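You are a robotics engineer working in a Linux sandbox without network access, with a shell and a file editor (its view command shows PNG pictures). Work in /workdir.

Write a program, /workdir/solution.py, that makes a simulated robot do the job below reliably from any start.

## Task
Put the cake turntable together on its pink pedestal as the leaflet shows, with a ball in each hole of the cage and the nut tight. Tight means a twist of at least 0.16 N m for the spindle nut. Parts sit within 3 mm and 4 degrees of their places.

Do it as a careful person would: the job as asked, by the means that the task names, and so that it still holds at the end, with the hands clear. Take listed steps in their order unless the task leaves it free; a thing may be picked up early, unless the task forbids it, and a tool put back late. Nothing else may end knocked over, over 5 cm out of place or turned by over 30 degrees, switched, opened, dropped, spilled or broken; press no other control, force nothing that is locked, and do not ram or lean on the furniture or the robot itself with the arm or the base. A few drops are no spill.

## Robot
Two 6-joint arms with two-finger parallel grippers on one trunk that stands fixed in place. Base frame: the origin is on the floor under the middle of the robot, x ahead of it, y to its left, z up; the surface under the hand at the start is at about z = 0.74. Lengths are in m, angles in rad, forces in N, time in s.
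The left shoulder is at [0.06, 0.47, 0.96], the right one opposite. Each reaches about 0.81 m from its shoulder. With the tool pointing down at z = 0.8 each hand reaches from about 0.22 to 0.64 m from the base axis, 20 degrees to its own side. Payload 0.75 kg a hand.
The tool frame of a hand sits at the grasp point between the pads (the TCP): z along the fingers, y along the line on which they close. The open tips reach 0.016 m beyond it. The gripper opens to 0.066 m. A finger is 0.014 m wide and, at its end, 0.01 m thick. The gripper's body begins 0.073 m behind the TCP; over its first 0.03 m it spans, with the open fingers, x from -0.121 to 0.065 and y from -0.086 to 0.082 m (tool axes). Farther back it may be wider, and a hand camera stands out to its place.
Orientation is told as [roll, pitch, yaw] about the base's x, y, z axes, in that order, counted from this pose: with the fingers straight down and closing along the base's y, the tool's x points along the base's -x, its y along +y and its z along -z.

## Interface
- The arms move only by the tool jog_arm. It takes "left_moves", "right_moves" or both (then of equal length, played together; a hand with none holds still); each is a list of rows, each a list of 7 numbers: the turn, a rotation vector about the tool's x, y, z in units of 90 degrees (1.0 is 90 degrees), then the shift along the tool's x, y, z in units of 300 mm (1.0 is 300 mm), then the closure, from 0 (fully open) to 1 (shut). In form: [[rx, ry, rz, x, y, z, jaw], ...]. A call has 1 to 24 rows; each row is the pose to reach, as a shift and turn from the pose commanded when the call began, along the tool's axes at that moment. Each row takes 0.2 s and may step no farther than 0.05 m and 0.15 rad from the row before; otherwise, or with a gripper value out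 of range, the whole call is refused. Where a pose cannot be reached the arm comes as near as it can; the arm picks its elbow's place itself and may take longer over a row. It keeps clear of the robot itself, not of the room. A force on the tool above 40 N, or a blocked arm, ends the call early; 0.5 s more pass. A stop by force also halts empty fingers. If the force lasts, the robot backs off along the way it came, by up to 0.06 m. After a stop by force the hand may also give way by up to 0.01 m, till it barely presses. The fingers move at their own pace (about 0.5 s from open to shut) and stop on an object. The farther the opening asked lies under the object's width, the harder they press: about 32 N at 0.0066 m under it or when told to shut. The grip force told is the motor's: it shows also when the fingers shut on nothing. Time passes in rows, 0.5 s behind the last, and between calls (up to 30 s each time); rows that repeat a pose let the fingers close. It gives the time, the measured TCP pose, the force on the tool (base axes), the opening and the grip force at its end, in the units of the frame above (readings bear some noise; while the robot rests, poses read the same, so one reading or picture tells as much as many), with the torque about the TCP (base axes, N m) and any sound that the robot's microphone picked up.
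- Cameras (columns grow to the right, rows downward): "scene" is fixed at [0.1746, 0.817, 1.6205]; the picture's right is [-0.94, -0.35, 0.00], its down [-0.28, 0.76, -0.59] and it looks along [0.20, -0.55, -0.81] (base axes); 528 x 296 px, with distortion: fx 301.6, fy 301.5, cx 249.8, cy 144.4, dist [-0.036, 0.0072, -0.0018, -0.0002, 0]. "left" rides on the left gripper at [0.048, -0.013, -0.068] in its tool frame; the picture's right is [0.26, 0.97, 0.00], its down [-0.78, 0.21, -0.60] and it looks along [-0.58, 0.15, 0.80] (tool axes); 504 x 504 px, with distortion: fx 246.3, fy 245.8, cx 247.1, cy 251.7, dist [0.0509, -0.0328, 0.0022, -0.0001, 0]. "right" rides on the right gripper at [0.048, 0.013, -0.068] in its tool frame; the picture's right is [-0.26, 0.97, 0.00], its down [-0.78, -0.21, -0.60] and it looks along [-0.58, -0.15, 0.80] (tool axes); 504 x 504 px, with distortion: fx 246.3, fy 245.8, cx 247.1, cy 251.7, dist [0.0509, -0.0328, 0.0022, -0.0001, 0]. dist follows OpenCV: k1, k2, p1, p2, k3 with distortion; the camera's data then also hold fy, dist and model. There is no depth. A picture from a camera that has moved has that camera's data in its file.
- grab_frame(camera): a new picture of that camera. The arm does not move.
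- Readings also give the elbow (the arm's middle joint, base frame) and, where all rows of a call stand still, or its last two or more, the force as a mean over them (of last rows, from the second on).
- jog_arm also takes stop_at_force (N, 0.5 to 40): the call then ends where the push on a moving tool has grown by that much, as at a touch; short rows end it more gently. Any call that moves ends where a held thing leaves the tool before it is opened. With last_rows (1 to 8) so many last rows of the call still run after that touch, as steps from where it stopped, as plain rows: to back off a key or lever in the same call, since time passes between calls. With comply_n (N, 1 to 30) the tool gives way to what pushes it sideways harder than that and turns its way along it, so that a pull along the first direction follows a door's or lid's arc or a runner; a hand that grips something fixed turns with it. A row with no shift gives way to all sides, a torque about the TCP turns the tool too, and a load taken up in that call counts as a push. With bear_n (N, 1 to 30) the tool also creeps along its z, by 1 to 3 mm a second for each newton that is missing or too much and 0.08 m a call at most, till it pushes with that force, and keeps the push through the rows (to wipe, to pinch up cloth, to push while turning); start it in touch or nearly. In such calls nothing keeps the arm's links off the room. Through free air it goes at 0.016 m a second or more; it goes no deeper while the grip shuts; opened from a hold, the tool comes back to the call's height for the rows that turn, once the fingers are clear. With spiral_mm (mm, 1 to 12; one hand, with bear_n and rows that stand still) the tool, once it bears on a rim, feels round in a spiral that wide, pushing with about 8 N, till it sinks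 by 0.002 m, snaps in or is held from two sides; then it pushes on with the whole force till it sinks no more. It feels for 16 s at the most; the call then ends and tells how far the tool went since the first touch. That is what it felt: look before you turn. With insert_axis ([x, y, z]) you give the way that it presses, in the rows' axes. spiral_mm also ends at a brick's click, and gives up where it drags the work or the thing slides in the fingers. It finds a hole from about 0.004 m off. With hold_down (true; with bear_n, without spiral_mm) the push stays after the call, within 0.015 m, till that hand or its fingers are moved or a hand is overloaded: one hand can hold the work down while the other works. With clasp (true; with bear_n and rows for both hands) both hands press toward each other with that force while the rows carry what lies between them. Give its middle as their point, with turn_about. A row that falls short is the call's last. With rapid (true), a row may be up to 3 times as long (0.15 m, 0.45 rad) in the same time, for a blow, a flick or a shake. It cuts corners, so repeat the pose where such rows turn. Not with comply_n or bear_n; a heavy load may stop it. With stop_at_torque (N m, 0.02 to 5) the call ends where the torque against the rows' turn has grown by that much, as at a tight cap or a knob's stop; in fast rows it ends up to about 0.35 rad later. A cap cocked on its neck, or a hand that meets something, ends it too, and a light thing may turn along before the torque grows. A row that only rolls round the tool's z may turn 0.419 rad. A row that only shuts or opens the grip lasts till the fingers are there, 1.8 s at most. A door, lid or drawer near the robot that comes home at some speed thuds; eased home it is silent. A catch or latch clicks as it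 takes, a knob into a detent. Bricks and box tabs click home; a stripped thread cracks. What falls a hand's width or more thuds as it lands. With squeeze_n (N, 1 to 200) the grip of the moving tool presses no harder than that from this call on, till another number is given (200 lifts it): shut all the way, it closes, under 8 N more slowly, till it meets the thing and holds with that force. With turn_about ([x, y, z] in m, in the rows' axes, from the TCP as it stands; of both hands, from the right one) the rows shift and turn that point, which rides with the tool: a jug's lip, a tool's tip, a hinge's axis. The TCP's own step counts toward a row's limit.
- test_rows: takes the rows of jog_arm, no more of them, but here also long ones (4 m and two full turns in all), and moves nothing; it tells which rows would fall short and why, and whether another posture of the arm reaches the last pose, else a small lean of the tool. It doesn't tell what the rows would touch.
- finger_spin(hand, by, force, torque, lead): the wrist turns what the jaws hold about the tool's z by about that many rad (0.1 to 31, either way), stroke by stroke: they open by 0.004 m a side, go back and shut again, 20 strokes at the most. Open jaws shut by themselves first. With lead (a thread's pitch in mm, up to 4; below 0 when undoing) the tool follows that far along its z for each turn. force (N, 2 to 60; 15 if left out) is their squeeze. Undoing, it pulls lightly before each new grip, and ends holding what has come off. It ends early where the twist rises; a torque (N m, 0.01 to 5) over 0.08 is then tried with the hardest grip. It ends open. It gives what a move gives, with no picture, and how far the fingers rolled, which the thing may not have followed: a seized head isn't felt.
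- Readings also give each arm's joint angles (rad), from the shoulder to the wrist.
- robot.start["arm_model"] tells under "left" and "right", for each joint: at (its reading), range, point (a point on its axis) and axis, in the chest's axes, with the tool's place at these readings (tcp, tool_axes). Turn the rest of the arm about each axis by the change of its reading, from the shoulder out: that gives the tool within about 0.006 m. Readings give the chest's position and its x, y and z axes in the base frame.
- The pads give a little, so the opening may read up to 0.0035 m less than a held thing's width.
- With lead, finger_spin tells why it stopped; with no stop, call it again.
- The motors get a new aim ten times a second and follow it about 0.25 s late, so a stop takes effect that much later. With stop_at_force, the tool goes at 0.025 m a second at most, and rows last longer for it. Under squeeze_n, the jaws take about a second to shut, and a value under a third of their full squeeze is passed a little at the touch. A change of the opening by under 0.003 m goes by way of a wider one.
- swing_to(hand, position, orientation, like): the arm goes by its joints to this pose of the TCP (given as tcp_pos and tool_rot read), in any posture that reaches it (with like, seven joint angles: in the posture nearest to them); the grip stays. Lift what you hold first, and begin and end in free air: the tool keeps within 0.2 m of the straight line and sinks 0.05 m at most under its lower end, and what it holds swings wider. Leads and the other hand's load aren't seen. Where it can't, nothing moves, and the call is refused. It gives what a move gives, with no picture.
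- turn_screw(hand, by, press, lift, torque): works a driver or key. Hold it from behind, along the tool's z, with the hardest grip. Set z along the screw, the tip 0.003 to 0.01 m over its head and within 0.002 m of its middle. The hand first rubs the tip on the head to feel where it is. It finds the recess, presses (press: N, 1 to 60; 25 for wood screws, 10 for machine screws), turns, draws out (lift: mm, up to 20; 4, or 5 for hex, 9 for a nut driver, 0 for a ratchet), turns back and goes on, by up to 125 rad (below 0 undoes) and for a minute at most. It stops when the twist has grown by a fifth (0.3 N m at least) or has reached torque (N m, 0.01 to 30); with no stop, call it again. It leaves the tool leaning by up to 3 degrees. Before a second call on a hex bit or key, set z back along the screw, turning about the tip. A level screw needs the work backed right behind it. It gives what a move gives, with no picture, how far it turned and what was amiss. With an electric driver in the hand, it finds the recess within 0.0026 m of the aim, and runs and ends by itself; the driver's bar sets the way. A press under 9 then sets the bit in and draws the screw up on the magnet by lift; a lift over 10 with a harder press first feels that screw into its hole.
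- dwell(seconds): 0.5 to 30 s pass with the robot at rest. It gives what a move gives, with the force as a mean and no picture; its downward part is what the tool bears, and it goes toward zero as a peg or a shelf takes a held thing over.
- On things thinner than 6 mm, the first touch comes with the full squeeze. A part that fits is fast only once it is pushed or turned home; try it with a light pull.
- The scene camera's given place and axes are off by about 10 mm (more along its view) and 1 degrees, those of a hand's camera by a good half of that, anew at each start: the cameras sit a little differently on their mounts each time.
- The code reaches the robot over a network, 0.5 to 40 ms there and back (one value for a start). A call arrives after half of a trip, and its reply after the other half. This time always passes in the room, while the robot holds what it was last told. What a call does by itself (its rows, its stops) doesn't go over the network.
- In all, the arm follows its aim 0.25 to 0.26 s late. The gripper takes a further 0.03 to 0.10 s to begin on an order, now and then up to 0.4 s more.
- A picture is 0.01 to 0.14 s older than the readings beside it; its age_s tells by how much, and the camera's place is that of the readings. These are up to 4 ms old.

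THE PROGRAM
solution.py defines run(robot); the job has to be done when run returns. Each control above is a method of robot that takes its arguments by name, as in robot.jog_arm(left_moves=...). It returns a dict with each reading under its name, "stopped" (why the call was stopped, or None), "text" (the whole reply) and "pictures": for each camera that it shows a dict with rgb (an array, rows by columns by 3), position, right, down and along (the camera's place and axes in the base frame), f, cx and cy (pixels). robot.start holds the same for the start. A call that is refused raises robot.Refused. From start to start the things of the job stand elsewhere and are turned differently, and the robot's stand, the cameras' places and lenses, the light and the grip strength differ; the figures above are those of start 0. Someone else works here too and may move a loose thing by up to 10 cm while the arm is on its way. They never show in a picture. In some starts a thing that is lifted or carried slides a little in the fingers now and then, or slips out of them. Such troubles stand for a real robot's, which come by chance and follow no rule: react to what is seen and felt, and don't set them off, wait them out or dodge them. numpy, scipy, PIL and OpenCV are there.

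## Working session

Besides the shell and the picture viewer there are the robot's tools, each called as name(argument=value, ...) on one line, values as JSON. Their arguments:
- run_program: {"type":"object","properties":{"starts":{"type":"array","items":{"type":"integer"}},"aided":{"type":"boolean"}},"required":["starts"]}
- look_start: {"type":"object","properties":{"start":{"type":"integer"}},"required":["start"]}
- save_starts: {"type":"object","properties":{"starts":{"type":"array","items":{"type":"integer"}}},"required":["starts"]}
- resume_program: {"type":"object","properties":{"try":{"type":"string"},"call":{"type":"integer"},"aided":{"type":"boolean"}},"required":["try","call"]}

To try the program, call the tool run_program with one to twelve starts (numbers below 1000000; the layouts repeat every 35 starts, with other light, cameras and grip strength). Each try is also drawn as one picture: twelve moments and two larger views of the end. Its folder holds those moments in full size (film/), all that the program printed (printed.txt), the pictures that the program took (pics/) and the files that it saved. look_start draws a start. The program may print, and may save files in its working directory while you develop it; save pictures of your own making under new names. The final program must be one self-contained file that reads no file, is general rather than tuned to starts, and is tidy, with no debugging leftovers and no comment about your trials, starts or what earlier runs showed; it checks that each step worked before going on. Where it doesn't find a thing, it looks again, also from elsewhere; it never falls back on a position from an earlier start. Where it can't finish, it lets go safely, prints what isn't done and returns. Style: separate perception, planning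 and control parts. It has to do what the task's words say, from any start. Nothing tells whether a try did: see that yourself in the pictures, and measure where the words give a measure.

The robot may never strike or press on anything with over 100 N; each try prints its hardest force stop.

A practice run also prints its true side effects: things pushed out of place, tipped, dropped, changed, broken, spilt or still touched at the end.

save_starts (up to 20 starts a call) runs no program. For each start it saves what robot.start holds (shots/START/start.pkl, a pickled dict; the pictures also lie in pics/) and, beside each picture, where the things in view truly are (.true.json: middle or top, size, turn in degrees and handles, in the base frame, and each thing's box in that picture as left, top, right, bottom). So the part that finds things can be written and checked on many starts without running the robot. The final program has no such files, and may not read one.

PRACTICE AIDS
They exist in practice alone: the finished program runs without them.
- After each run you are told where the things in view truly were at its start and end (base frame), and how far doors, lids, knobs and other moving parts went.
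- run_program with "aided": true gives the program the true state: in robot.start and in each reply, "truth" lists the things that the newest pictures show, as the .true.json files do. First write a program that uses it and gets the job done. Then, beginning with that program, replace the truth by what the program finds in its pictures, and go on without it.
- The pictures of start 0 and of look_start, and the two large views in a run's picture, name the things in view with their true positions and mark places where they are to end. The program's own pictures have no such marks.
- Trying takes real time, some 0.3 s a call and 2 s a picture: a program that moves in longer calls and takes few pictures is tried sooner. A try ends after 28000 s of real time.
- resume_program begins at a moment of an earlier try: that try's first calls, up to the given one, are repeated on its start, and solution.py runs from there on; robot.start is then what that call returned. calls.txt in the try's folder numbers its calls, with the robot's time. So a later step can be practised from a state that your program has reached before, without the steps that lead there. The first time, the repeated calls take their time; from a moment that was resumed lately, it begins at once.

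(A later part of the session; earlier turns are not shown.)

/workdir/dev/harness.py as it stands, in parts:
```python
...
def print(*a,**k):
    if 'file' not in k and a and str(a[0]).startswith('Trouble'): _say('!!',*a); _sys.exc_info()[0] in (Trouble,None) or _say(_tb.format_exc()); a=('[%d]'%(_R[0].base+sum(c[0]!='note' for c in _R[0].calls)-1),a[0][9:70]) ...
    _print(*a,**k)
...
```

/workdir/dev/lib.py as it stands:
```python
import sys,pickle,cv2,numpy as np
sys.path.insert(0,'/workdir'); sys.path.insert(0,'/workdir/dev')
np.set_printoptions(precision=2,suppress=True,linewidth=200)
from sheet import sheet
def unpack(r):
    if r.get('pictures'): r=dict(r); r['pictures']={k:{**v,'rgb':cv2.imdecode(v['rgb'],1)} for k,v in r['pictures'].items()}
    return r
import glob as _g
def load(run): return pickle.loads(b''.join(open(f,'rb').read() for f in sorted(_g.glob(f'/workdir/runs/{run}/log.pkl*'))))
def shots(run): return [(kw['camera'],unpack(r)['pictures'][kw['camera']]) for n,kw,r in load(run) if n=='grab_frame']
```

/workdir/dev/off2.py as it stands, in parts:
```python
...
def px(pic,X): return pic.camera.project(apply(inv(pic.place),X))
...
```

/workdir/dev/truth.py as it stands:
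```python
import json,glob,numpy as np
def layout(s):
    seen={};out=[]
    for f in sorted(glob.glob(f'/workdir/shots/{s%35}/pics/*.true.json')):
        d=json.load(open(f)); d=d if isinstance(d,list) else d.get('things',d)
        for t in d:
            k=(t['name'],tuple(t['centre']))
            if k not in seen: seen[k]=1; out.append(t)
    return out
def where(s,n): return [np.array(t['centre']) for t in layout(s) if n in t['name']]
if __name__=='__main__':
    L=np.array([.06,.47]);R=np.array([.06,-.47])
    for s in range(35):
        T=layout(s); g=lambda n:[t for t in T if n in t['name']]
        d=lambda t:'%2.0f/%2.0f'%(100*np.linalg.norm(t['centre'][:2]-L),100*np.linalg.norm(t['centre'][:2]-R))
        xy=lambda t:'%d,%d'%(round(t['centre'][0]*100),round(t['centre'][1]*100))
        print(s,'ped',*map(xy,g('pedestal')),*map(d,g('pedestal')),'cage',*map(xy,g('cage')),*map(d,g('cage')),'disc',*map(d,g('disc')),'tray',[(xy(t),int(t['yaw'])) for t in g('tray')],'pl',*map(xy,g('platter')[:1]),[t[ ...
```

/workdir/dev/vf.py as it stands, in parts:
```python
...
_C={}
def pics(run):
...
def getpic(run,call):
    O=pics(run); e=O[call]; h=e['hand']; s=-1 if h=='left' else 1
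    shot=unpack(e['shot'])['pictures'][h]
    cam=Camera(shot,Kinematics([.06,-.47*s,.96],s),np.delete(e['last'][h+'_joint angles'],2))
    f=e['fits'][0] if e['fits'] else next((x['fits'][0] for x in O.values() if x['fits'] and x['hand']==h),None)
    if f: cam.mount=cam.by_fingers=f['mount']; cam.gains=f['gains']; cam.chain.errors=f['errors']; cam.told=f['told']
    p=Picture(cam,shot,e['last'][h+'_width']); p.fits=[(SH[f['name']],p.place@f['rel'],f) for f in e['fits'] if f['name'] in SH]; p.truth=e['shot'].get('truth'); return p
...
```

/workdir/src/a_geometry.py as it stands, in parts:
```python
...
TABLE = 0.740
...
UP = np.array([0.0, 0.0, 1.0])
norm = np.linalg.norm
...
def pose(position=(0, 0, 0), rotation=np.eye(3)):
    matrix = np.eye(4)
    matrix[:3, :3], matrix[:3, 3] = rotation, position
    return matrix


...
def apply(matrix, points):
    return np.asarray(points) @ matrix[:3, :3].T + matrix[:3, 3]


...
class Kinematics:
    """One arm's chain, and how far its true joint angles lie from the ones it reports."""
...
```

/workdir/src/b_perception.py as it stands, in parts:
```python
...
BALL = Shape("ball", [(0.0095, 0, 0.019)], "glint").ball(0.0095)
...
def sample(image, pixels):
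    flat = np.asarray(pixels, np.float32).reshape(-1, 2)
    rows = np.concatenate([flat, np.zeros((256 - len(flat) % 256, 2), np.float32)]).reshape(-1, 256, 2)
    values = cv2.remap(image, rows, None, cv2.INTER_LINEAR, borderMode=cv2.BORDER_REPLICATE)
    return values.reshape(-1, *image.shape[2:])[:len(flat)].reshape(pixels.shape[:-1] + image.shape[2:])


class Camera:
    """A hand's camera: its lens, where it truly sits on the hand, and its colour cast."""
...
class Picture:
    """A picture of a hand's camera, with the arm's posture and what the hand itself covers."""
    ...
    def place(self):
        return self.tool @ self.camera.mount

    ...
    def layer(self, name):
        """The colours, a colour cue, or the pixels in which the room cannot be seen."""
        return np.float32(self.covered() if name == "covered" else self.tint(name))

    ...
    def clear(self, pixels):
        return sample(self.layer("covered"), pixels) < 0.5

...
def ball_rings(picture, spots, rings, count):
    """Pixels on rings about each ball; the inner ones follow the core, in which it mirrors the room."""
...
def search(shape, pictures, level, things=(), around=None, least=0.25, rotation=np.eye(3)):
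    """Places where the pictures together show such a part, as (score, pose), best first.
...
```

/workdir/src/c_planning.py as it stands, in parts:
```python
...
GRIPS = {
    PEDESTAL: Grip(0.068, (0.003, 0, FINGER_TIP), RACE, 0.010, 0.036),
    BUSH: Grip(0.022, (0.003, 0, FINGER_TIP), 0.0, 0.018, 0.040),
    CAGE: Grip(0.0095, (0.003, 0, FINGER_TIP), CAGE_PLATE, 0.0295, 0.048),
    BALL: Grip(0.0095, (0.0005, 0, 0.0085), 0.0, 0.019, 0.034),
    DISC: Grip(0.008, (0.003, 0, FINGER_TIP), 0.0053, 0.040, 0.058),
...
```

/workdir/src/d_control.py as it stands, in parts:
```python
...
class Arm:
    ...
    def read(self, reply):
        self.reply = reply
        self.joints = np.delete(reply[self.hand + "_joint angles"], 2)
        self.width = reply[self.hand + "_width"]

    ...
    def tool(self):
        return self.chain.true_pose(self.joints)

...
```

View /workdir/runs/043_start244/film.png

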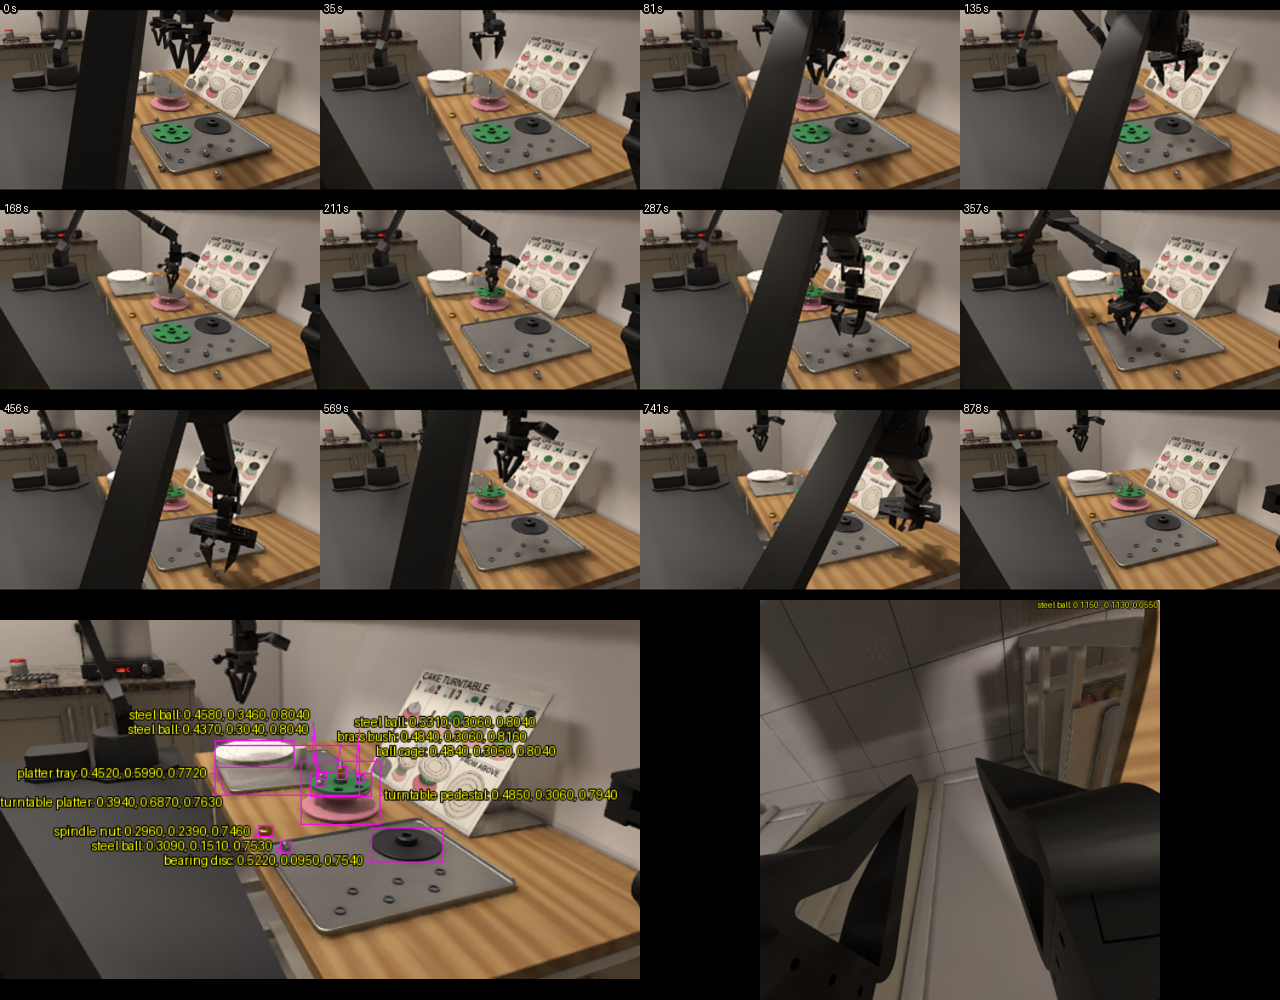

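```bash
cd /workdir; grep -v "fit holes" runs/043_start244/dev.txt | sed 's/ r [0-9]\.[0-9]*//g; s/ r None//g' | cut -c1-150 | awk '$1>=38 && $1<=172' | grep -v "fit turn\|held \|fit bush\|fit cage" | head -120
```

```text
43 cpu 46.501
43 platter [393.1, 687.6, 743.1]
43 pedestal [484.5, 306.2, 740.0]
43 disc [540.1, 59.4, 744.2]
43 cage [379.5, 59.5, 744.3]
43 leaflet [655.8, 296.1, 740.0]
43 tray [460.0, 4.4, 739.9]
43 tray [451.4, 598.5, 739.9]
43 bush [429.0, 489.1, 744.0]
43 nut [295.3, 239.2, 740.0]
43 post [496.3, 596.6, 743.9]
43 ball [275.5, -100.9, 740.0]
43 ball [367.0, 163.2, 740.0]
43 ball [396.5, -177.5, 740.0]
43 ball [612.0, 218.7, 740.0]
43 ball [418.5, -89.1, 744.0]
43 ball [313.9, -61.8, 744.0]
43 STEP 1 bringing the pedestal within reach
43 cpu 0.059
43 STEP 2 the bush
44   l move [432.0, 489.2, 845.2] lean 0.00 miss [0.9, -0.2, -0.7] w 39.9 
46   l move [431.7, 489.0, 815.1] lean 0.00 miss [0.4, 0.1, -0.6] w 39.9 
48   l move [431.6, 489.0, 792.5] lean 0.00 miss [-0.7, 0.1, -0.6] w 39.9 
49   l move [431.6, 489.0, 781.1] lean 0.00 miss [-0.9, 0.1, 0.1] w 39.9 
50   l jaw 0 w 16.7 32.6 
51   l move [431.6, 489.0, 821.1] lean 0.00 miss [-0.4, 0.1, 0.7] w 16.7 
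52   r move [320.0, -500.0, 970.0] lean 0.00 miss [-1.6, 1.1, 3.6] w 65.7 
53   l move [486.3, 305.7, 915.9] lean 0.00 miss [-2.2, 0.0, 0.1] w 16.4 
55   l move [487.3, 306.5, 899.7] lean 0.02 miss [-0.7, 0.3, 0.4] w 16.4 
57   l move [486.4, 306.5, 893.1] lean 0.01 miss [0.5, 1.6, 0.1] w 16.4 
58   l move [486.4, 306.5, 890.1] lean 0.01 miss [0.7, -0.5, -0.2] w 16.4 
59   l move [486.4, 306.5, 883.1] lean 0.01 miss [-1.1, -0.8, -2.5] w 16.4 
60   l move [486.4, 306.5, 877.1] lean 0.01 miss [-1.3, -1.1, -0.2] w 16.4 
61   l move [486.4, 306.5, 871.1] lean 0.01 miss [0.3, -1.2, -0.1] w 16.4 
62   l move [486.4, 306.5, 865.1] lean 0.01 miss [0.2, -0.8, 1.7] w 16.4 
63   l move [486.4, 306.5, 859.1] lean 0.01 miss [-0.4, -1.0, 0.2] w 16.4 
64   l move [486.4, 306.5, 853.1] lean 0.01 miss [0.0, -1.1, 0.3] w 16.4 
65   l move [486.4, 306.5, 847.1] lean 0.01 miss [-0.3, -1.0, 0.3] w 16.4 
66   l move [486.4, 306.5, 841.1] lean 0.01 miss [-0.5, -0.9, -0.3] w 16.4 
67   l move [486.4, 306.5, 831.9] lean 0.01 miss [-0.3, -1.0, 1.4] w 16.4 
68   l jaw 0.04 w 39.4 0.1 
69   l move [486.4, 306.5, 876.9] lean 0.01 miss [-1.8, -0.0, -0.3] w 39.4 
70 cpu 1.194
70 STEP 3 the cage
71   l move [381.4, 57.1, 822.5] lean 0.00 miss [0.6, -0.6, 1.9] w 47.8 
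73   l move [381.2, 57.3, 793.0] lean 0.00 miss [-0.8, -0.5, 0.9] w 47.8 
75   l move [381.1, 57.6, 777.7] lean 0.00 miss [0.4, -0.6, 0.4] w 47.8 
76   l move [381.1, 57.6, 769.9] lean 0.00 miss [0.1, 0.4, 0.7] w 47.8 
77   l jaw 0 w 27.8 33.0 
78   l move [381.1, 57.6, 809.9] lean 0.00 miss [0.1, 0.4, -2.2] w 27.8 
79   l move [486.7, 305.7, 904.9] lean 0.00 miss [-1.0, -1.6, -1.0] w 27.8 
81   l move [487.1, 306.0, 887.8] lean 0.01 miss [-1.6, 2.4, -2.7] w 27.8 
83   l move [487.1, 306.0, 880.8] lean 0.01 miss [0.3, 1.7, 0.1] w 27.8 
84   l move [487.1, 306.0, 863.8] lean 0.01 miss [0.2, -2.0, 1.5] w 27.8 
85   l move [487.1, 306.0, 879.8] lean 0.01 miss [-1.3, -1.4, -1.5] w 27.8 
86   l move [487.1, 306.0, 869.8] lean 0.01 miss [0.2, -1.0, 0.4] w 27.8 
87   l move [487.1, 306.0, 863.8] lean 0.01 miss [-0.1, 0.4, -0.2] w 27.8 
88   l move [487.1, 306.0, 856.8] lean 0.01 miss [0.3, -0.8, 0.2] w 27.8 
89   l move [487.1, 306.0, 850.8] lean 0.01 miss [-0.7, -0.4, -1.2] w 27.8 
90   l move [487.1, 306.0, 844.8] lean 0.01 miss [-0.1, -0.6, -0.3] w 27.8 
91   l move [487.1, 306.0, 838.8] lean 0.01 miss [-0.1, -0.6, 0.8] w 27.8 
92   l move [487.1, 306.0, 832.8] lean 0.01 miss [-0.0, -0.7, 0.4] w 27.8 
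93   l move [487.1, 306.0, 826.8] lean 0.01 miss [0.4, -0.9, -0.3] w 27.8 
94   l move [487.1, 306.0, 819.6] lean 0.01 miss [0.3, -1.2, 1.7] w 27.8 
95   l jaw 0.048 w 47.9 0.1 
96   l move [487.1, 306.0, 864.6] lean 0.01 miss [-0.5, 1.2, -1.1] w 47.9 
97 cpu 1.093
97 STEP 4 ball 1
98   l move [485.5, 306.6, 945.1] lean 0.00 miss [-0.2, 0.8, -0.9] w 47.9 
102   l move [612.8, 216.6, 782.7] lean 0.24 miss [0.7, 0.9, 1.9] w 34.0 
104   l move [612.8, 216.6, 766.3] lean 0.24 miss [-0.0, -0.4, 1.9] w 34.0 
105   l move [612.8, 216.6, 758.2] lean 0.24 miss [-1.9, 0.4, -0.5] w 33.4 
106   l jaw 0 w 16.9 33.1 
107   l move [612.8, 216.6, 798.2] lean 0.24 miss [-2.3, -2.4, -4.6] w 16.9 
108   l move [531.3, 306.3, 859.7] lean 0.00 miss [-0.3, -0.4, -1.6] w 16.9 
109   fit ball [530.6, 306.8, 840.4] moved [0.5, 0.4, 0.8] tilt [223.4, -75.9] 0.5 9
111   l move [530.7, 306.0, 824.3] lean 0.00 miss [-3.0, 1.1, -3.1] w 16.9 
112   l move [530.7, 306.0, 819.3] lean 0.00 miss [-0.9, 0.4, 0.9] w 16.9 
113   l jaw 0.034 w 34.2 0.1 
114   l move [530.7, 306.0, 864.3] lean 0.00 miss [-1.2, -0.6, -1.8] w 34.2 
115 STEP 5 ball 2
116   l move [367.0, 162.7, 812.5] lean 0.00 miss [-1.1, -0.3, 0.9] w 34.2 
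118   l move [366.7, 160.7, 782.5] lean 0.00 miss [-0.9, 1.7, -0.4] w 34.2 
120   l move [367.4, 160.5, 766.2] lean 0.00 miss [-0.7, 1.1, -0.4] w 34.2 
121   l move [367.4, 160.5, 758.0] lean 0.00 miss [-0.1, -0.7, 0.6] w 34.2 
122   l jaw 0 w 17.2 33.1 
123   l move [367.4, 160.5, 798.0] lean 0.00 miss [-0.7, -1.1, -0.4] w 17.2 
125   l move [509.3, 346.9, 858.3] lean 0.00 miss [0.1, 0.2, 0.6] w 17.2 
126   fit ball [506.6, 347.4, 841.7] moved [-1.9, 0.0, -0.1] tilt [-0.6, 3.5] 0.75 12
128   l move [511.3, 346.9, 823.7] lean 0.00 miss [0.3, 0.4, -0.7] w 17.2 
129   l move [511.3, 346.9, 818.7] lean 0.00 miss [-0.3, 0.6, 0.2] w 17.2 
130   l jaw 0.034 w 34.3 0.1 
131   l move [511.3, 346.9, 863.7] lean 0.00 miss [-1.6, 1.1, -1.0] w 34.3 
132 STEP 6 ball 3
134   r move [418.9, -88.7, 816.5] lean 0.00 miss [-1.2, 1.1, 1.5] w 34.0 
136   r move [417.9, -90.6, 786.5] lean 0.00 miss [-0.8, 2.3, 1.3] w 34.0 
138   r move [417.3, -91.2, 770.2] lean 0.00 miss [-0.4, 0.2, 0.0] w 34.0 
139   r move [417.3, -91.2, 762.0] lean 0.00 miss [-3.0, -2.5, -2.4] w 34.0 
140   r move [417.3, -91.2, 778.0] lean 0.00 miss [0.3, -1.5, -1.6] w 34.0 
141   r move [417.3, -91.2, 768.0] lean 0.00 miss [3.9, 1.6, 3.5] w 34.0 
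142   r move [417.3, -91.2, 762.0] lean 0.00 miss [0.3, -2.3, -1.7] w 34.0 
143   r move [417.3, -91.2, 778.0] lean 0.00 miss [-0.6, -3.2, -3.6] w 34.0 
144   r move [417.3, -91.2, 768.0] lean 0.00 miss [2.3, 0.1, 0.9] w 34.0 
145   r move [417.3, -91.2, 762.0] lean 0.00 miss [0.0, 0.2, 0.4] w 34.0 
146   r jaw 0 w 17.4 32.7 
147   r move [417.3, -91.2, 802.0] lean 0.00 miss [-3.8, -3.4, -12.2] w 17.4 
148   l move [320.0, 500.0, 970.0] lean 0.00 miss [0.8, -1.0, 3.1] w 34.3 
149   r move [340.2, 0.2, 796.4] lean 0.00 miss [-0.2, -2.0, 0.6] w 17.0 
150   fit ball [340.5, -0.4, 781.1] moved [2.3, 0.5, 1.3] tilt [3.9, 6.9] 0.3 6
151   r move [340.2, 0.2, 773.4] lean 0.00 miss [1.2, 0.4, 1.5] w 17.0 
152   r move [340.2, 0.2, 765.4] lean 0.00 miss [0.1, -1.4, -0.5] w 17.0 
153   r move [340.2, 0.2, 760.4] lean 0.00 miss [-2.1, -1.7, -0.4] w 17.0 
154   r jaw 0.034 w 33.7 0.0 
155   r move [340.2, 0.2, 805.4] lean 0.00 miss [-1.2, -0.8, -1.7] w 33.9 
157   r move [320.0, -500.0, 970.0] lean 0.00 miss [0.7, 0.6, 3.5] w 33.9 
159   l move [340.3, -0.4, 816.5] lean 0.00 miss [-2.4, 0.3, 2.9] w 34.3 
161   l move [337.3, 1.3, 786.5] lean 0.00 miss [0.0, -0.5, 0.3] w 34.3 
163   l move [337.8, -0.2, 770.2] lean 0.00 miss [-0.1, 0.2, 1.3] w 34.3 
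164   l move [337.8, -0.2, 762.0] lean 0.00 miss [0.9, -1.8, 2.1] w 34.3 
165   l move [337.8, -0.2, 778.0] lean 0.00 miss [-0.9, 1.2, -4.0] w 34.3 
```

```bash
cd /workdir/dev; export OMP_NUM_THREADS=1 OPENBLAS_NUM_THREADS=1; SZ=400 NC=4 python3 vf.py 043_start244:168 043_start244:170 043_start244:183 043_start244:190 043_start244:195 043_start244:197 043_start244:202 043_start244:207 2>&1 | tail -3
```

```text
    O=pics(run); e=O[call]; h=e['hand']; s=-1 if h=='left' else 1
                   ~^^^^^^
KeyError: 168
```

View /workdir/view/a.png

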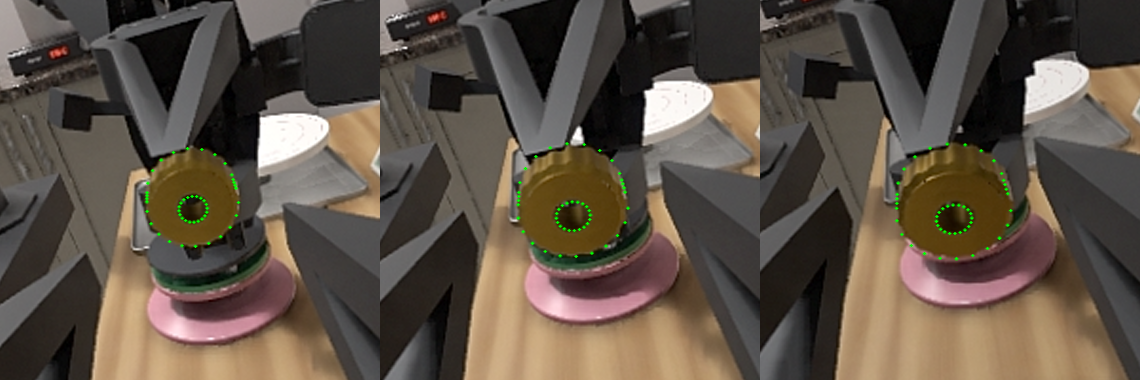

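```bash
cd /workdir/dev; export OMP_NUM_THREADS=1 OPENBLAS_NUM_THREADS=1; SZ=400 NC=4 python3 vf.py 043_start244:135:200:-0.8:252:230 043_start244:137:200:-0.8:252:230 043_start244:150 043_start244:160 043_start244:195 043_start244:197 043_start244:202 043_start244:207 2>&1 | tail -3
```

```text
(no output)
```

View /workdir/view/a.png

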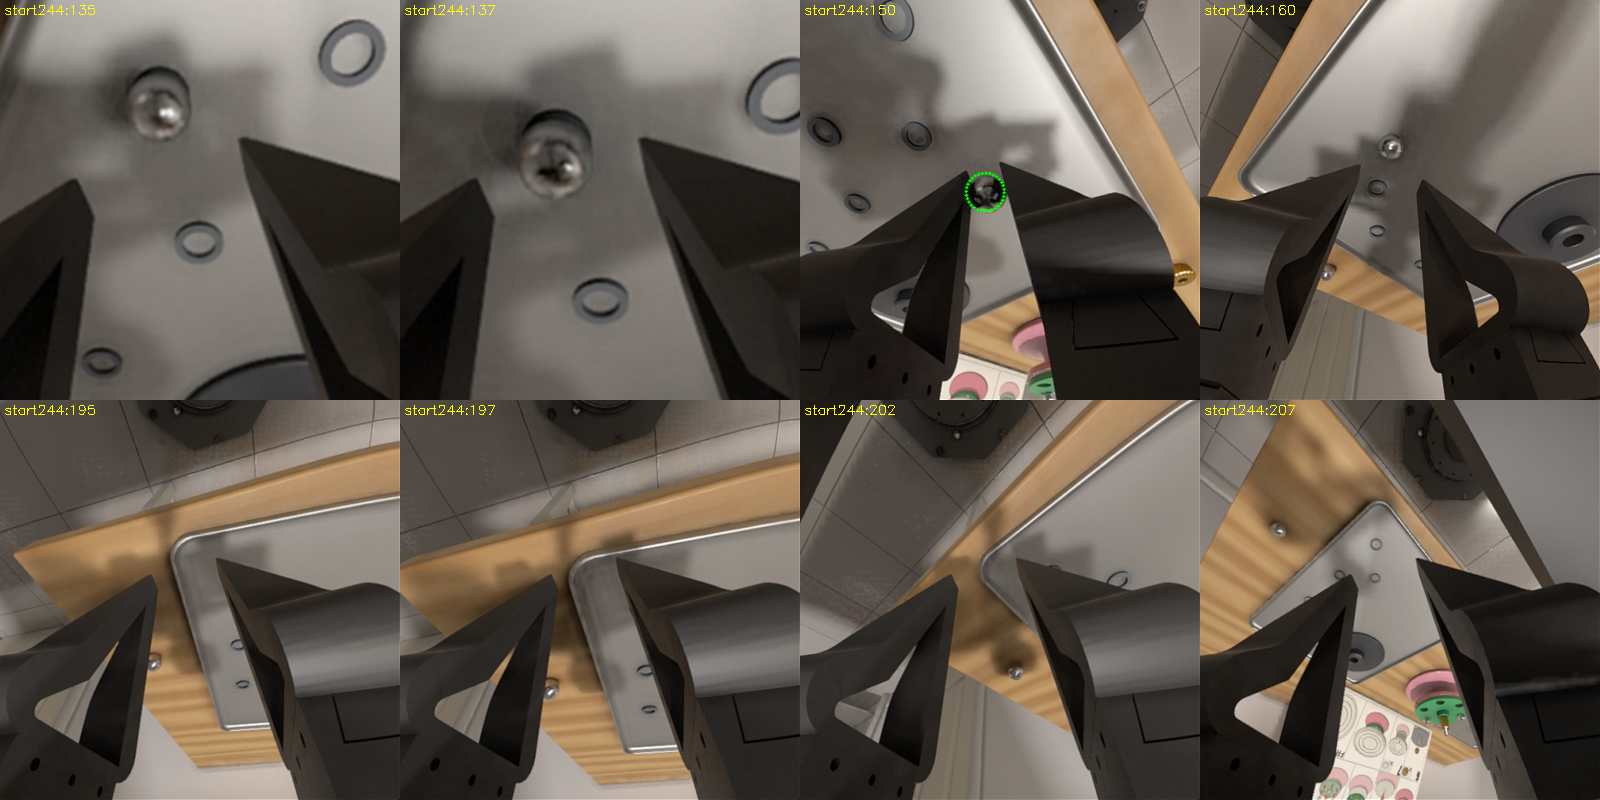

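```bash
cd /workdir; cat > /tmp/t2.py <<'EOF'
import re,glob,numpy as np
rows=[]
mv=re.compile(r'(\d+)\s+([lr]) move \[([^\]]*)\] lean ([\d.]+) miss \[([^\]]*)\] w ([\d.]+)')
for f in sorted(glob.glob('runs/0[234]*/dev.txt')):
    if f<'runs/029': continue
    L=open(f).read().split('\n'); step=0
    for i,l in enumerate(L):
        m=re.search(r'STEP (\d+)',l)
        if m: step=int(m.group(1))
        m=re.search(r'(\d+)\s+([lr]) jaw 0 w ([\d.]+)',l)
        if m and 4<=step<=10 and i+1<len(L):
            a,b=mv.search(L[i-1]),mv.search(L[i+1])
            if not(a and b): continue
            t=np.array(eval(a.group(3))); e=np.array(eval(a.group(5))); e2=np.array(eval(b.group(5)))
            h=next((x for x in L[i+2:i+8] if 'held ball' in x and 'NONE' not in x),None)
            hz=eval(re.search(r'held ball (\[[^\]]*\])',h).group(1))[2] if h else np.nan
            rows.append((f[5:17],m.group(1),m.group(2),t,float(a.group(4)),e,float(m.group(3)),e2,hz))
print(len(rows))
tray=[r for r in rows if 761<r[3][2]<764]
print(len(tray),'dz at close',np.percentile([r[5][2] for r in tray],[1,10,50,90,99]).round(1),'lift miss',np.percentile([r[7][2] for r in tray],[1,10,50,90]).round(1),'held z',np.nanpercentile([r[8] for r in tray],[1,10,50,90,99]).round(1))
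print('w',np.percentile([r[6] for r in rows],[1,10,50,90,99]))
for r in rows:
    if r[7][2]<-5.5 or r[6]>17.6: print(r[0],r[1],r[2],r[3],r[4],r[5],r[6],r[7],r[8])
EOF
python3 /tmp/t2.py
```

```text
568
300 dz at close [-1.6 -1.1 -0.   1.1  2.1] lift miss [-10.8  -5.7  -3.4  -0.7] held z [15.2 16.2 17.5 19.  21. ]
w [16.7 16.9 17.1 17.4 17.6]
029_start140 207 l [3.525e+02 7.000e-01 7.620e+02] 0.0 [0.5 0.9 0.7] 17.7 [-1.1  2.5 -7.4] 19.0
029_start155 193 r [ 655.9 -130.3  758.5] 0.64 [0.9 0.3 1.6] 17.4 [-2.6 -3.  -9.2] 18.9
029_start157 159 r [589.9 -72.8 758.7] 0.48 [ 1.2 -0.   1.6] 17.4 [-2.1 -2.6 -8.7] nan
029_start159 155 r [ 606.9 -219.4  758. ] 0.16 [-1.9 -0.6 -0.5] 17.1 [-0.1 -1.5 -6.1] 17.8
029_start165 114 r [ 528.7 -104.   762. ] 0.16 [-1.9 -0.9  0.6] 17.3 [-0.1 -1.6 -6.2] 20.7
029_start165 166 r [ 578.4 -114.7  762.4] 0.32 [0.9 1.  2.1] 17.1 [-2.9 -2.  -5.6] nan
029_start165 218 r [ 526.4 -179.8  762. ] 0.0 [ 0.7 -0.3  0.4] 17.4 [-2.2 -1.3 -6.8] 18.8
029_start167 141 l [542.8   3.2 762.6] 0.56 [-0.2 -0.3 -0.6] 16.9 [-3.3  1.2 -9.1] nan
029_start167 219 r [578.6 -49.1 762.6] 0.56 [-0.4  0.8 -0.1] 17.0 [-3.3 -1.4 -8.8] 17.0
029_start168 115 l [462.9  41.5 758. ] 0.16 [-1.6 -0.1 -1.2] 16.8 [-1.3  3.3 -6. ] 16.3
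029_start168 153 r [521.3 -18.3 758.6] 0.4 [-0.6 -1.4 -0.8] 17.0 [-1.5 -1.8 -7. ] nan
029_start168 193 r [573.4 -17.  758.6] 0.56 [ 1.3  0.1 -0.6] 16.8 [-5.1 -4.7 -9.6] nan
030_start154 211 r [ 598.1 -130.4  762.4] 0.32 [1.  0.6 0.1] 17.4 [-2.7 -0.7 -7.6] nan
031_start172 176 r [ 583.  -114.6  762.6] 0.4 [-0.7  1.1  1.5] 17.0 [ -4.7  -2.6 -11.1] 17.7
031_start174 132 l [367.5 160.8 758. ] 0.0 [-0.7  0.3  0. ] 17.7 [ 1.  -2.5  1.3] 17.1
031_start176 165 l [374.6 -84.4 762.4] 0.32 [ 0.1  1.2 -0.5] 17.0 [-0.1  1.5 -6.5] 18.1
031_start189 208 r [ 591.3 -135.4  762.4] 0.32 [-0.6 -0.7  0.7] 17.0 [-0.9 -3.8 -6.3] nan
031_start189 307 l [335.9  -0.8 762. ] 0.0 [-0.7  0.3  0.1] 17.1 [-2.2  1.8 -5.8] nan
031_start191 123 l [485.1  87.8 758. ] 0.08 [1.1 0.2 0.6] 17.3 [-3.2  2.6 -7.7] 18.0
031_start191 142 l [536.   86.8 758.4] 0.32 [2.1 0.2 0.9] 17.3 [-1.6  3.1 -7.7] 18.3
031_start191 224 r [ 551.2 -165.9  762. ] 0.08 [-1.4 -1.   0.6] 17.5 [-1.4 -0.4 -7.3] nan
031_start192 163 r [590.1 -73.3 758.7] 0.48 [0.7 0.4 0.8] 17.4 [-2.1 -1.4 -8.2] 20.2
031_start199 125 l [564.5 124.6 758.2] 0.24 [-0.6  1.4 -0.4] 17.4 [-0.6  2.6 -7.9] 18.1
035_start210 237 l [ 3.621e+02 -2.000e-01  7.620e+02] 0.0 [-0.3 -0.1 -0.7] 17.3 [-1.9  2.4 -5.6] 17.2
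035_start212 231 l [340.3   3.3 762. ] 0.0 [ 0.3  0.4 -1.2] 17.2 [-2.4  2.9 -5.9] 16.1
035_start213 226 r [ 598.7 -122.7  762.6] 0.56 [-1.5  0.2  0.5] 17.0 [-4.5 -2.4 -8.6] 17.7
035_start215 255 l [338.6 -29.7 762. ] 0.08 [-1.  -0.1  0.2] 17.4 [-2.   2.5 -6.1] 17.0
035_start216 111 l [592.7 117.9 758.2] 0.24 [-0.8  0.5 -0.9] 17.2 [ -4.1   1.1 -10.2] 18.8
035_start216 127 l [431.   23.9 758. ] 0.08 [-0.1  0.4  0.4] 17.5 [-2.2  0.8 -5.7] 18.7
035_start216 149 r [506.8 -25.8 758.4] 0.32 [0.9 1.6 1.2] 17.5 [-2.  -2.5 -6.3] nan
035_start217 128 r [580.5  -1.2 758.5] 0.64 [ 0.  -1.4 -1.1] 17.3 [ -3.6  -4.  -13.1] 19.0
035_start217 173 l [616.   91.5 758.6] 0.56 [-0.3  0.8 -0.7] 17.3 [ -2.5   3.6 -10.5] 18.4
035_start217 193 l [316.3 -71.2 758.2] 0.24 [ 0.3 -0.5  0.9] 17.5 [-0.4  3.  -6.7] 18.3
035_start217 333 l [359.9 -14.1 758. ] 0.0 [-0.2  0.7  0.7] 17.3 [-1.8  3.3 -5.6] 17.0
035_start218 277 l [308.8 -53.8 762. ] 0.08 [-1.4 -0.2  0.2] 17.1 [-1.4  2.1 -5.9] 16.4
035_start221 151 r [519.7 -97.2 762. ] 0.16 [-1.9  1.3  0.3] 17.1 [-2.5 -2.7 -7.7] 17.4
035_start221 170 l [347.5 -13.6 762. ] 0.0 [ 1.1 -0.6  0.3] 17.0 [-2.   2.1 -6.2] 17.1
035_start221 189 r [ 610.  -101.7  762.5] 0.64 [ 0.2 -0.1  0.6] 17.1 [-3.1 -2.2 -7.4] 19.1
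037_start223 160 l [391.8   7.1 762. ] 0.0 [-0.5 -1.2 -0.6] 16.8 [-1.1  4.1 -5.9] 17.4
037_start223 265 r [ 711.3 -234.1  758.5] 0.64 [ 0.6 -1.2 -0.3] 17.1 [ -2.7  -2.5 -10.3] 17.4
037_start225 185 r [ 654.2 -129.6  758.5] 0.64 [-0.  -0.6 -0.6] 16.8 [-2.7 -2.9 -9.1] 18.6
037_start226 152 l [537.4  89.5 758.2] 0.24 [-0.5  1.4 -1.7] 17.1 [-4.2  2.  -8.1] 16.7
037_start227 174 l [289.5 -35.2 758. ] 0.0 [-1.3  1.4 -0.7] 17.4 [-2.5  0.8 -5.9] 17.0
037_start229 103 l [611.7 186.6 758.4] 0.32 [ 0.5  0.1 -0.1] 17.2 [-3.2  1.3 -7.4] 17.6
037_start229 162 r [ 605.8 -219.5  758. ] 0.16 [ 1.6 -0.2 -0.2] 17.2 [-4.  -2.7 -7.5] 17.3
042_start222 184 l [609.2  56.6 758.6] 0.56 [ 1.  -0.3  2.2] 16.9 [ -5.6   5.3 -15.8] nan
042_start222 242 r [ 652.2 -242.7  762.4] 0.32 [-0.3 -1.   0.7] 17.1 [-3.9 -1.2 -9.9] 18.5
043_start234 183 r [ 584.  -130.1  762.4] 0.32 [-1.7 -0.  -0.5] 17.4 [-0.7 -2.1 -5.7] nan
043_start235 124 r [ 529.9 -103.2  762. ] 0.16 [ 0.8 -0.1  2. ] 17.2 [-1.8 -2.8 -6.9] 20.1
043_start235 161 r [ 583.8 -112.8  762.4] 0.32 [ 1.2 -0.7 -0.3] 16.8 [-1.8 -3.6 -7.8] nan
043_start235 234 r [ 567.7 -186.9  762. ] 0.08 [ 1.5 -0.1  1.3] 16.5 [-2.1 -1.7 -6.6] 17.7
043_start236 176 r [611.2 -44.7 762.5] 0.64 [-0.9  1.1 -0.4] 16.9 [ -3.5  -3.8 -10.8] nan
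043_start237 124 l [542.8   3.2 762.6] 0.56 [-1.1 -1.3  0.8] 17.2 [ -2.7   3.3 -10.8] nan
043_start237 240 r [576.9 -52.6 762.6] 0.56 [ 1.  -0.3  1.5] 16.9 [-2.8 -0.5 -7.1] 17.4
043_start237 260 l [341.7  -1.1 762. ] 0.0 [ 0.2 -0.8  1.3] 16.9 [-2.5  4.4 -6. ] 19.3
043_start238 356 r [572.9 -16.9 758.6] 0.56 [-0.3 -0.1  0.4] 17.0 [ -5.5  -3.5 -13.2] nan
043_start239 108 r [455.7   3.5 758.4] 0.32 [ 1.5 -0.2  0.2] 17.2 [-1.1 -3.  -5.8] 17.9
043_start240 120 l [569.5 126.7 758.2] 0.24 [1.4 0.2 1.3] 16.9 [-1.4  3.2 -5.6] 16.4
043_start240 212 r [ 682.9 -191.5  758.5] 0.64 [-0.2 -0.3  1. ] 16.8 [-2.  -1.6 -8.6] 16.3
043_start241 105 r [551.6 -70.8 762.7] 0.48 [ 0.9 -0.   0.4] 16.7 [-2.8 -1.  -6.3] 19.6
043_start243 243 r [ 593.9 -245.6  762. ] 0.08 [ 0.2 -0.2  1.6] 17.2 [-1.9 -1.3 -6.5] 18.5
043_start244 146 r [417.3 -91.2 762. ] 0.0 [0.  0.2 0.4] 17.4 [ -3.8  -3.4 -12.2] nan
```

```bash
cd /workdir; f() { grep -v "fit holes" runs/$1/dev.txt | sed 's/ r [0-9]\.[0-9][0-9]\?//g; s/ r None//g' | cut -c1-200 | awk -v a=$2 -v b=$3 '$1>=a && $1<=b'; }; f 043_start243 176 210; echo; f 043_start245 162 182; echo; grep -h "left the tool" runs/0[2-4]*/dev.txt | wc -l; for d in $(grep -l "left the tool" runs/02[6-9]*/dev.txt runs/0[34]*/dev.txt); do echo $d $(awk '/STEP/{s=$0} /left the tool/{sub(/.*STEP/,"",s); print s";"}' $d); done
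```

```text
176 cpu 7.513
176 STEP 7 ball 4
177   r move [446.2, -203.3, 816.5] lean 0.00 miss [0.1, -0.1, 0.2] w 34.3 
179   r move [447.4, -203.2, 786.5] lean 0.00 miss [-1.2, -1.4, -1.6] w 34.3 
181   r move [455.0, -199.6, 770.2] lean 0.00 miss [0.3, 0.3, 0.8] w 34.3 
182   r move [455.0, -199.6, 762.0] lean 0.00 miss [1.4, 1.1, 0.9] w 34.3 
183   r jaw 0 w 15.3 32.7 
184 !! Trouble: the right arm stopped short (stopped in row 4 (right hand): the held thing left the tool; the commanded pose is now the measured one).
185   l move [461.0, 199.8, 903.6] lean 0.00 miss [-2.8, 0.8, -7.6] w 34.2 
186   r jaw 0.044 w 43.5 0.0 
187   r move [456.3, -200.5, 810.3] lean 0.01 miss [-5.9, -3.0, -16.0] w 43.5 
190   r move [429.6, -184.5, 947.3] lean 0.18 miss [0.8, -1.0, 1.9] w 43.5 
192   r move [454.6, -201.7, 950.0] lean 0.00 miss [-0.6, -0.7, -0.2] w 43.5 
194   r move [461.5, -231.4, 947.3] lean 0.18 miss [-0.3, -0.4, 0.4] w 43.5 
196   r move [351.8, -231.7, 816.5] lean 0.00 miss [0.4, 0.1, 0.0] w 33.5 
198   r move [347.4, -232.7, 786.5] lean 0.00 miss [1.8, -0.4, -0.5] w 33.5 
200   r move [347.0, -233.3, 770.2] lean 0.00 miss [-1.2, -0.8, -0.3] w 33.5 
201   r move [347.0, -233.3, 762.0] lean 0.00 miss [-0.2, -0.9, -0.2] w 33.5 
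202   r jaw 0 w 16.0 33.4 
203 !! Trouble: the right arm stopped short (stopped in row 4 (right hand): the held thing left the tool; the commanded pose is now the measured one).
204   l move [461.0, 199.8, 943.6] lean 0.00 miss [-2.0, 2.0, -9.6] w 34.2 
205   r jaw 0.044 w 43.4 0.1 
206   r move [346.3, -233.2, 819.1] lean 0.01 miss [-5.6, -6.1, -12.1] w 43.4 
208   r move [320.6, -217.6, 947.3] lean 0.18 miss [0.2, -0.6, 0.3] w 43.4 
210   r move [347.2, -232.4, 950.0] lean 0.00 miss [-0.0, -2.2, -1.6] w 43.4 

162   l move [350.9, -1.4, 762.0] lean 0.00 miss [-1.2, 1.1, -1.4] w 34.0 
163   l jaw 0 w 16.8 33.1 
164   l move [350.9, -1.4, 802.0] lean 0.00 miss [-2.1, -0.4, -4.2] w 16.8 
166   l move [328.2, 305.4, 856.2] lean 0.00 miss [0.7, 2.4, -1.7] w 16.8 
167   fit ball [329.4, 306.8, 838.6] moved [-0.7, 0.1, -0.2] tilt [-1.6, -0.2] 0.824 14
167   held ball [-1.1, -0.3, 16.0] [7.5, -0.8, -1000.0] at [329.4, 306.8, 838.6] [-1.6, -0.2]
168   l move [328.7, 305.3, 831.7] lean 0.00 miss [0.4, 2.3, -1.6] w 16.8 
169   l move [328.7, 305.3, 821.7] lean 0.00 miss [0.9, 0.1, -1.1] w 16.8 
170   l move [328.7, 305.3, 816.7] lean 0.00 miss [-0.1, -0.3, 1.5] w 16.8 
171 !! Trouble: the left arm stopped short (stopped in row 1 (left hand): the force on the tool passed its limit at 40 N (the readings are from after the stop); the commanded pose is now the measured 
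172   l move [328.7, 304.9, 858.2] lean 0.00 miss [2.4, 1.5, 2.4] w 33.9 
175   r move [410.5, -69.9, 816.5] lean 0.00 miss [-1.0, 0.8, -1.0] w 34.2 
177   r move [409.4, -70.9, 786.5] lean 0.00 miss [-0.3, 1.3, -0.7] w 34.2 
179   r move [410.6, -70.5, 770.2] lean 0.00 miss [-1.2, 1.3, -0.1] w 34.2 
180   r move [410.6, -70.5, 762.0] lean 0.00 miss [1.1, 2.8, 2.2] w 34.2 
181   r move [410.6, -70.5, 778.0] lean 0.00 miss [-1.3, -2.9, -4.7] w 34.2 
182   r move [410.6, -70.5, 768.0] lean 0.00 miss [-1.7, -3.2, -4.0] w 34.2 

34
runs/026_start100/dev.txt 1 the bush;
runs/027_start36/dev.txt 7 ball 4;
runs/027_start59/dev.txt 11 the disc;
runs/029_start158/dev.txt 13 tightening the nut; 13 tightening the nut; 13 tightening the nut;
runs/031_start171/dev.txt 3 the cage;
runs/035_start219/dev.txt 2 the bush;
runs/035_start221/dev.txt 12 starting the nut;
runs/037_start222/dev.txt 2 the bush;
runs/037_start224/dev.txt 12 starting the nut;
runs/037_start231/dev.txt 11 the disc;
runs/043_start235/dev.txt 2 the bush;
runs/043_start243/dev.txt 7 ball 4; 7 ball 4;
runs/043_start244/dev.txt 8 ball 5;
```

```bash
cd /workdir/dev; export OMP_NUM_THREADS=1 OPENBLAS_NUM_THREADS=1; SZ=400 NC=4 python3 vf.py 043_start243:178:200:-0.8:252:200 043_start243:180:200:-0.8:252:200 043_start243:197:200:-0.8:252:200 043_start243:199:200:-0.8:252:200 043_start243:180:70:-0.8:245:205 043_start243:199:70:-0.8:245:205 043_start243:193 043_start243:211 2>&1 | tail -3
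```

```text
(no output)
```

View /workdir/view/a.png

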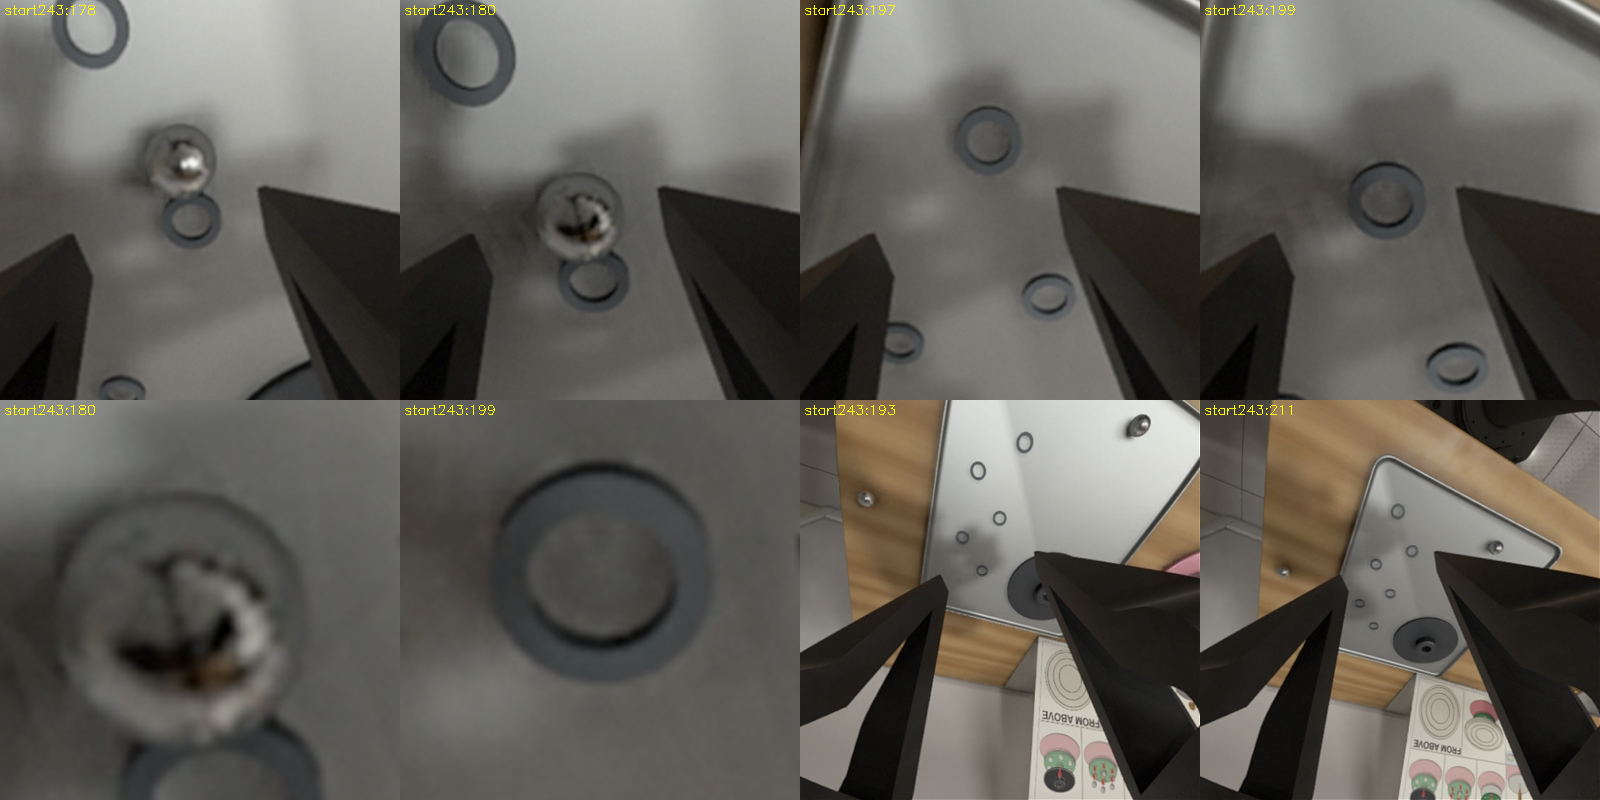

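```bash
cd /workdir/dev; export OMP_NUM_THREADS=1 OPENBLAS_NUM_THREADS=1; cat > rings.py <<'EOF'
# collects close-ups of balls on trays -> /tmp/ballpics.pkl
import re,pickle,vf
from vf import *
mv=re.compile(r'(\d+)\s+([lr]) move \[([^\]]*)\] lean ([\d.]+) miss \[([^\]]*)\] w ([\d.]+)')
out=[]
for f in sorted(glob.glob('/workdir/runs/0[34]*/dev.txt')):
    run=f.split('/')[-2]
    if run[:3] not in('035','037','043'): continue
    L=open(f).read().split('\n'); step=0; O=pics(run)
    for i,l in enumerate(L):
        m=re.search(r'STEP (\d+)',l)
        if m: step=int(m.group(1))
        m=re.search(r'(\d+)\s+([lr]) jaw 0 w ([\d.]+)',l)
        if m and 4<=step<=10:
            a=mv.search(L[i-1])
            if not a: continue
            c=int(m.group(1)); t=np.array(eval(a.group(3)))/1e3; w=float(m.group(3))
            cs=[k for k in O if k<c][-2:]
            for k in cs:
                try: p=getpic(run,k)
                except Exception as e: print(run,k,e); continue
                level=TABLE+.004*(t[2]>.7605)
                spot=apply(pose(t,p.tool[:3,:3]),GRIPS[BALL].between); spot[2]=level
                cam=copy.copy(p.camera); cam.chain=copy.copy(cam.chain)
                out.append(dict(run=run,call=k,raw=p.raw,joints=p.joints,width=p.width,cam={**cam.__dict__,'chain':None},errors=cam.chain.errors,sign=cam.chain.sign,spot=spot,w=w))
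    vf._C.clear(); print(run,len(out),flush=True)
pickle.dump(out,open('/tmp/ballpics.pkl','wb'))
EOF
timeout 560 python3 rings.py | tail -3; ls -la /tmp/ballpics.pkl
```

```text
043_start243 662
043_start244 686
043_start245 706
-rw-r--r-- 1 agent agent 538354383 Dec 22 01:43 /tmp/ballpics.pkl
```

```bash
cd /workdir/dev; export OMP_NUM_THREADS=1 OPENBLAS_NUM_THREADS=1; cat > rings2.py <<'EOF'
import pickle
from off2 import *
def getall():
    for d in pickle.load(open('/tmp/ballpics.pkl','rb')):
        cam=Camera.__new__(Camera); cam.__dict__.update(d['cam']); cam.chain=Kinematics([.06,-.47*d['sign'],.96],d['sign']); cam.chain.errors=d['errors']
        p=Picture.__new__(Picture); p.camera,p.raw,p.width,p.joints=cam,d['raw'],d['width'],d['joints']; yield d,p
def feats(p,s):
    px_=ball_rings(p,s[None],(0.15,0.35,0.55),16); l=np.log(sample(p.layer('colour'),px_).mean(-1)+8).ravel(); l=np.sort(l)
    return l[-3:].mean()-l[:3].mean(), l.std()
if __name__=='__main__':
    rows=[];crops=[]
    for n,(d,p) in enumerate(getall()):
        if d['spot'][2]<.742: continue
        for sc,pl in search(BALL,[p],d['spot'][2],around=(d['spot'],0.06),least=0.3):
            s=pl[:3,3]; off=norm((s-d['spot'])[:2]); c=px(p,s+.0095*UP)
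            crop=cv2.getRectSubPix(p.raw,(60,60),(float(c[0]),float(c[1])))
            rows.append((d['run'],d['call'],off,sc,*feats(p,s),d['w'],norm(s-p.place[:3,3]),crop))
    pickle.dump(rows,open('/tmp/ringrows.pkl','wb')); print(len(rows))
EOF
timeout 570 python3 rings2.py; cat > /tmp/t3.py <<'EOF'
import pickle,numpy as np,cv2
R=pickle.load(open('/tmp/ringrows.pkl','rb'))
pos=[r for r in R if r[2]<.004 and r[6]>16.4]; neg=[r for r in R if r[2]>.012 or r[6]<=16.4]
for n,S in (('pos',pos),('neg',neg)):
    A=np.array([r[3:6] for r in S]); print(n,len(S)); print(np.percentile(A,[0,1,5,25,50,75,95,99,100],axis=0).round(2).T)
def sheet(S):
    ims=[]
    for r in S:
        im=cv2.resize(r[-1][:,:,::-1],(90,90)); cv2.putText(im,'%.2f %.2f'%(r[3],r[4]),(2,10),0,.35,(0,255,255)); ims.append(im)
    while len(ims)%16: ims.append(0*ims[0])
    return np.vstack([np.hstack(ims[i:i+16]) for i in range(0,len(ims),16)])
cv2.imwrite('/workdir/view/a.png',np.vstack([sheet(sorted(pos,key=lambda r:r[4])[:32]),sheet(sorted(pos,key=lambda r:r[3])[:16]),sheet(sorted(neg,key=lambda r:-r[3])[:96])]))
EOF
python3 /tmp/t3.py
```

```text
836
pos 360
[[0.44 0.5  0.58 0.66 0.74 0.81 0.92 0.99 1.11]
 [0.71 1.11 1.32 1.5  1.71 1.95 2.18 2.35 2.47]
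 [0.2  0.3  0.36 0.42 0.46 0.52 0.6  0.65 0.73]]
neg 469
[[0.3  0.3  0.31 0.35 0.43 0.6  0.84 0.94 1.06]
 [0.34 0.43 0.63 0.9  1.13 1.62 2.34 2.65 2.69]
 [0.11 0.13 0.18 0.27 0.34 0.5  0.71 0.82 0.89]]
```

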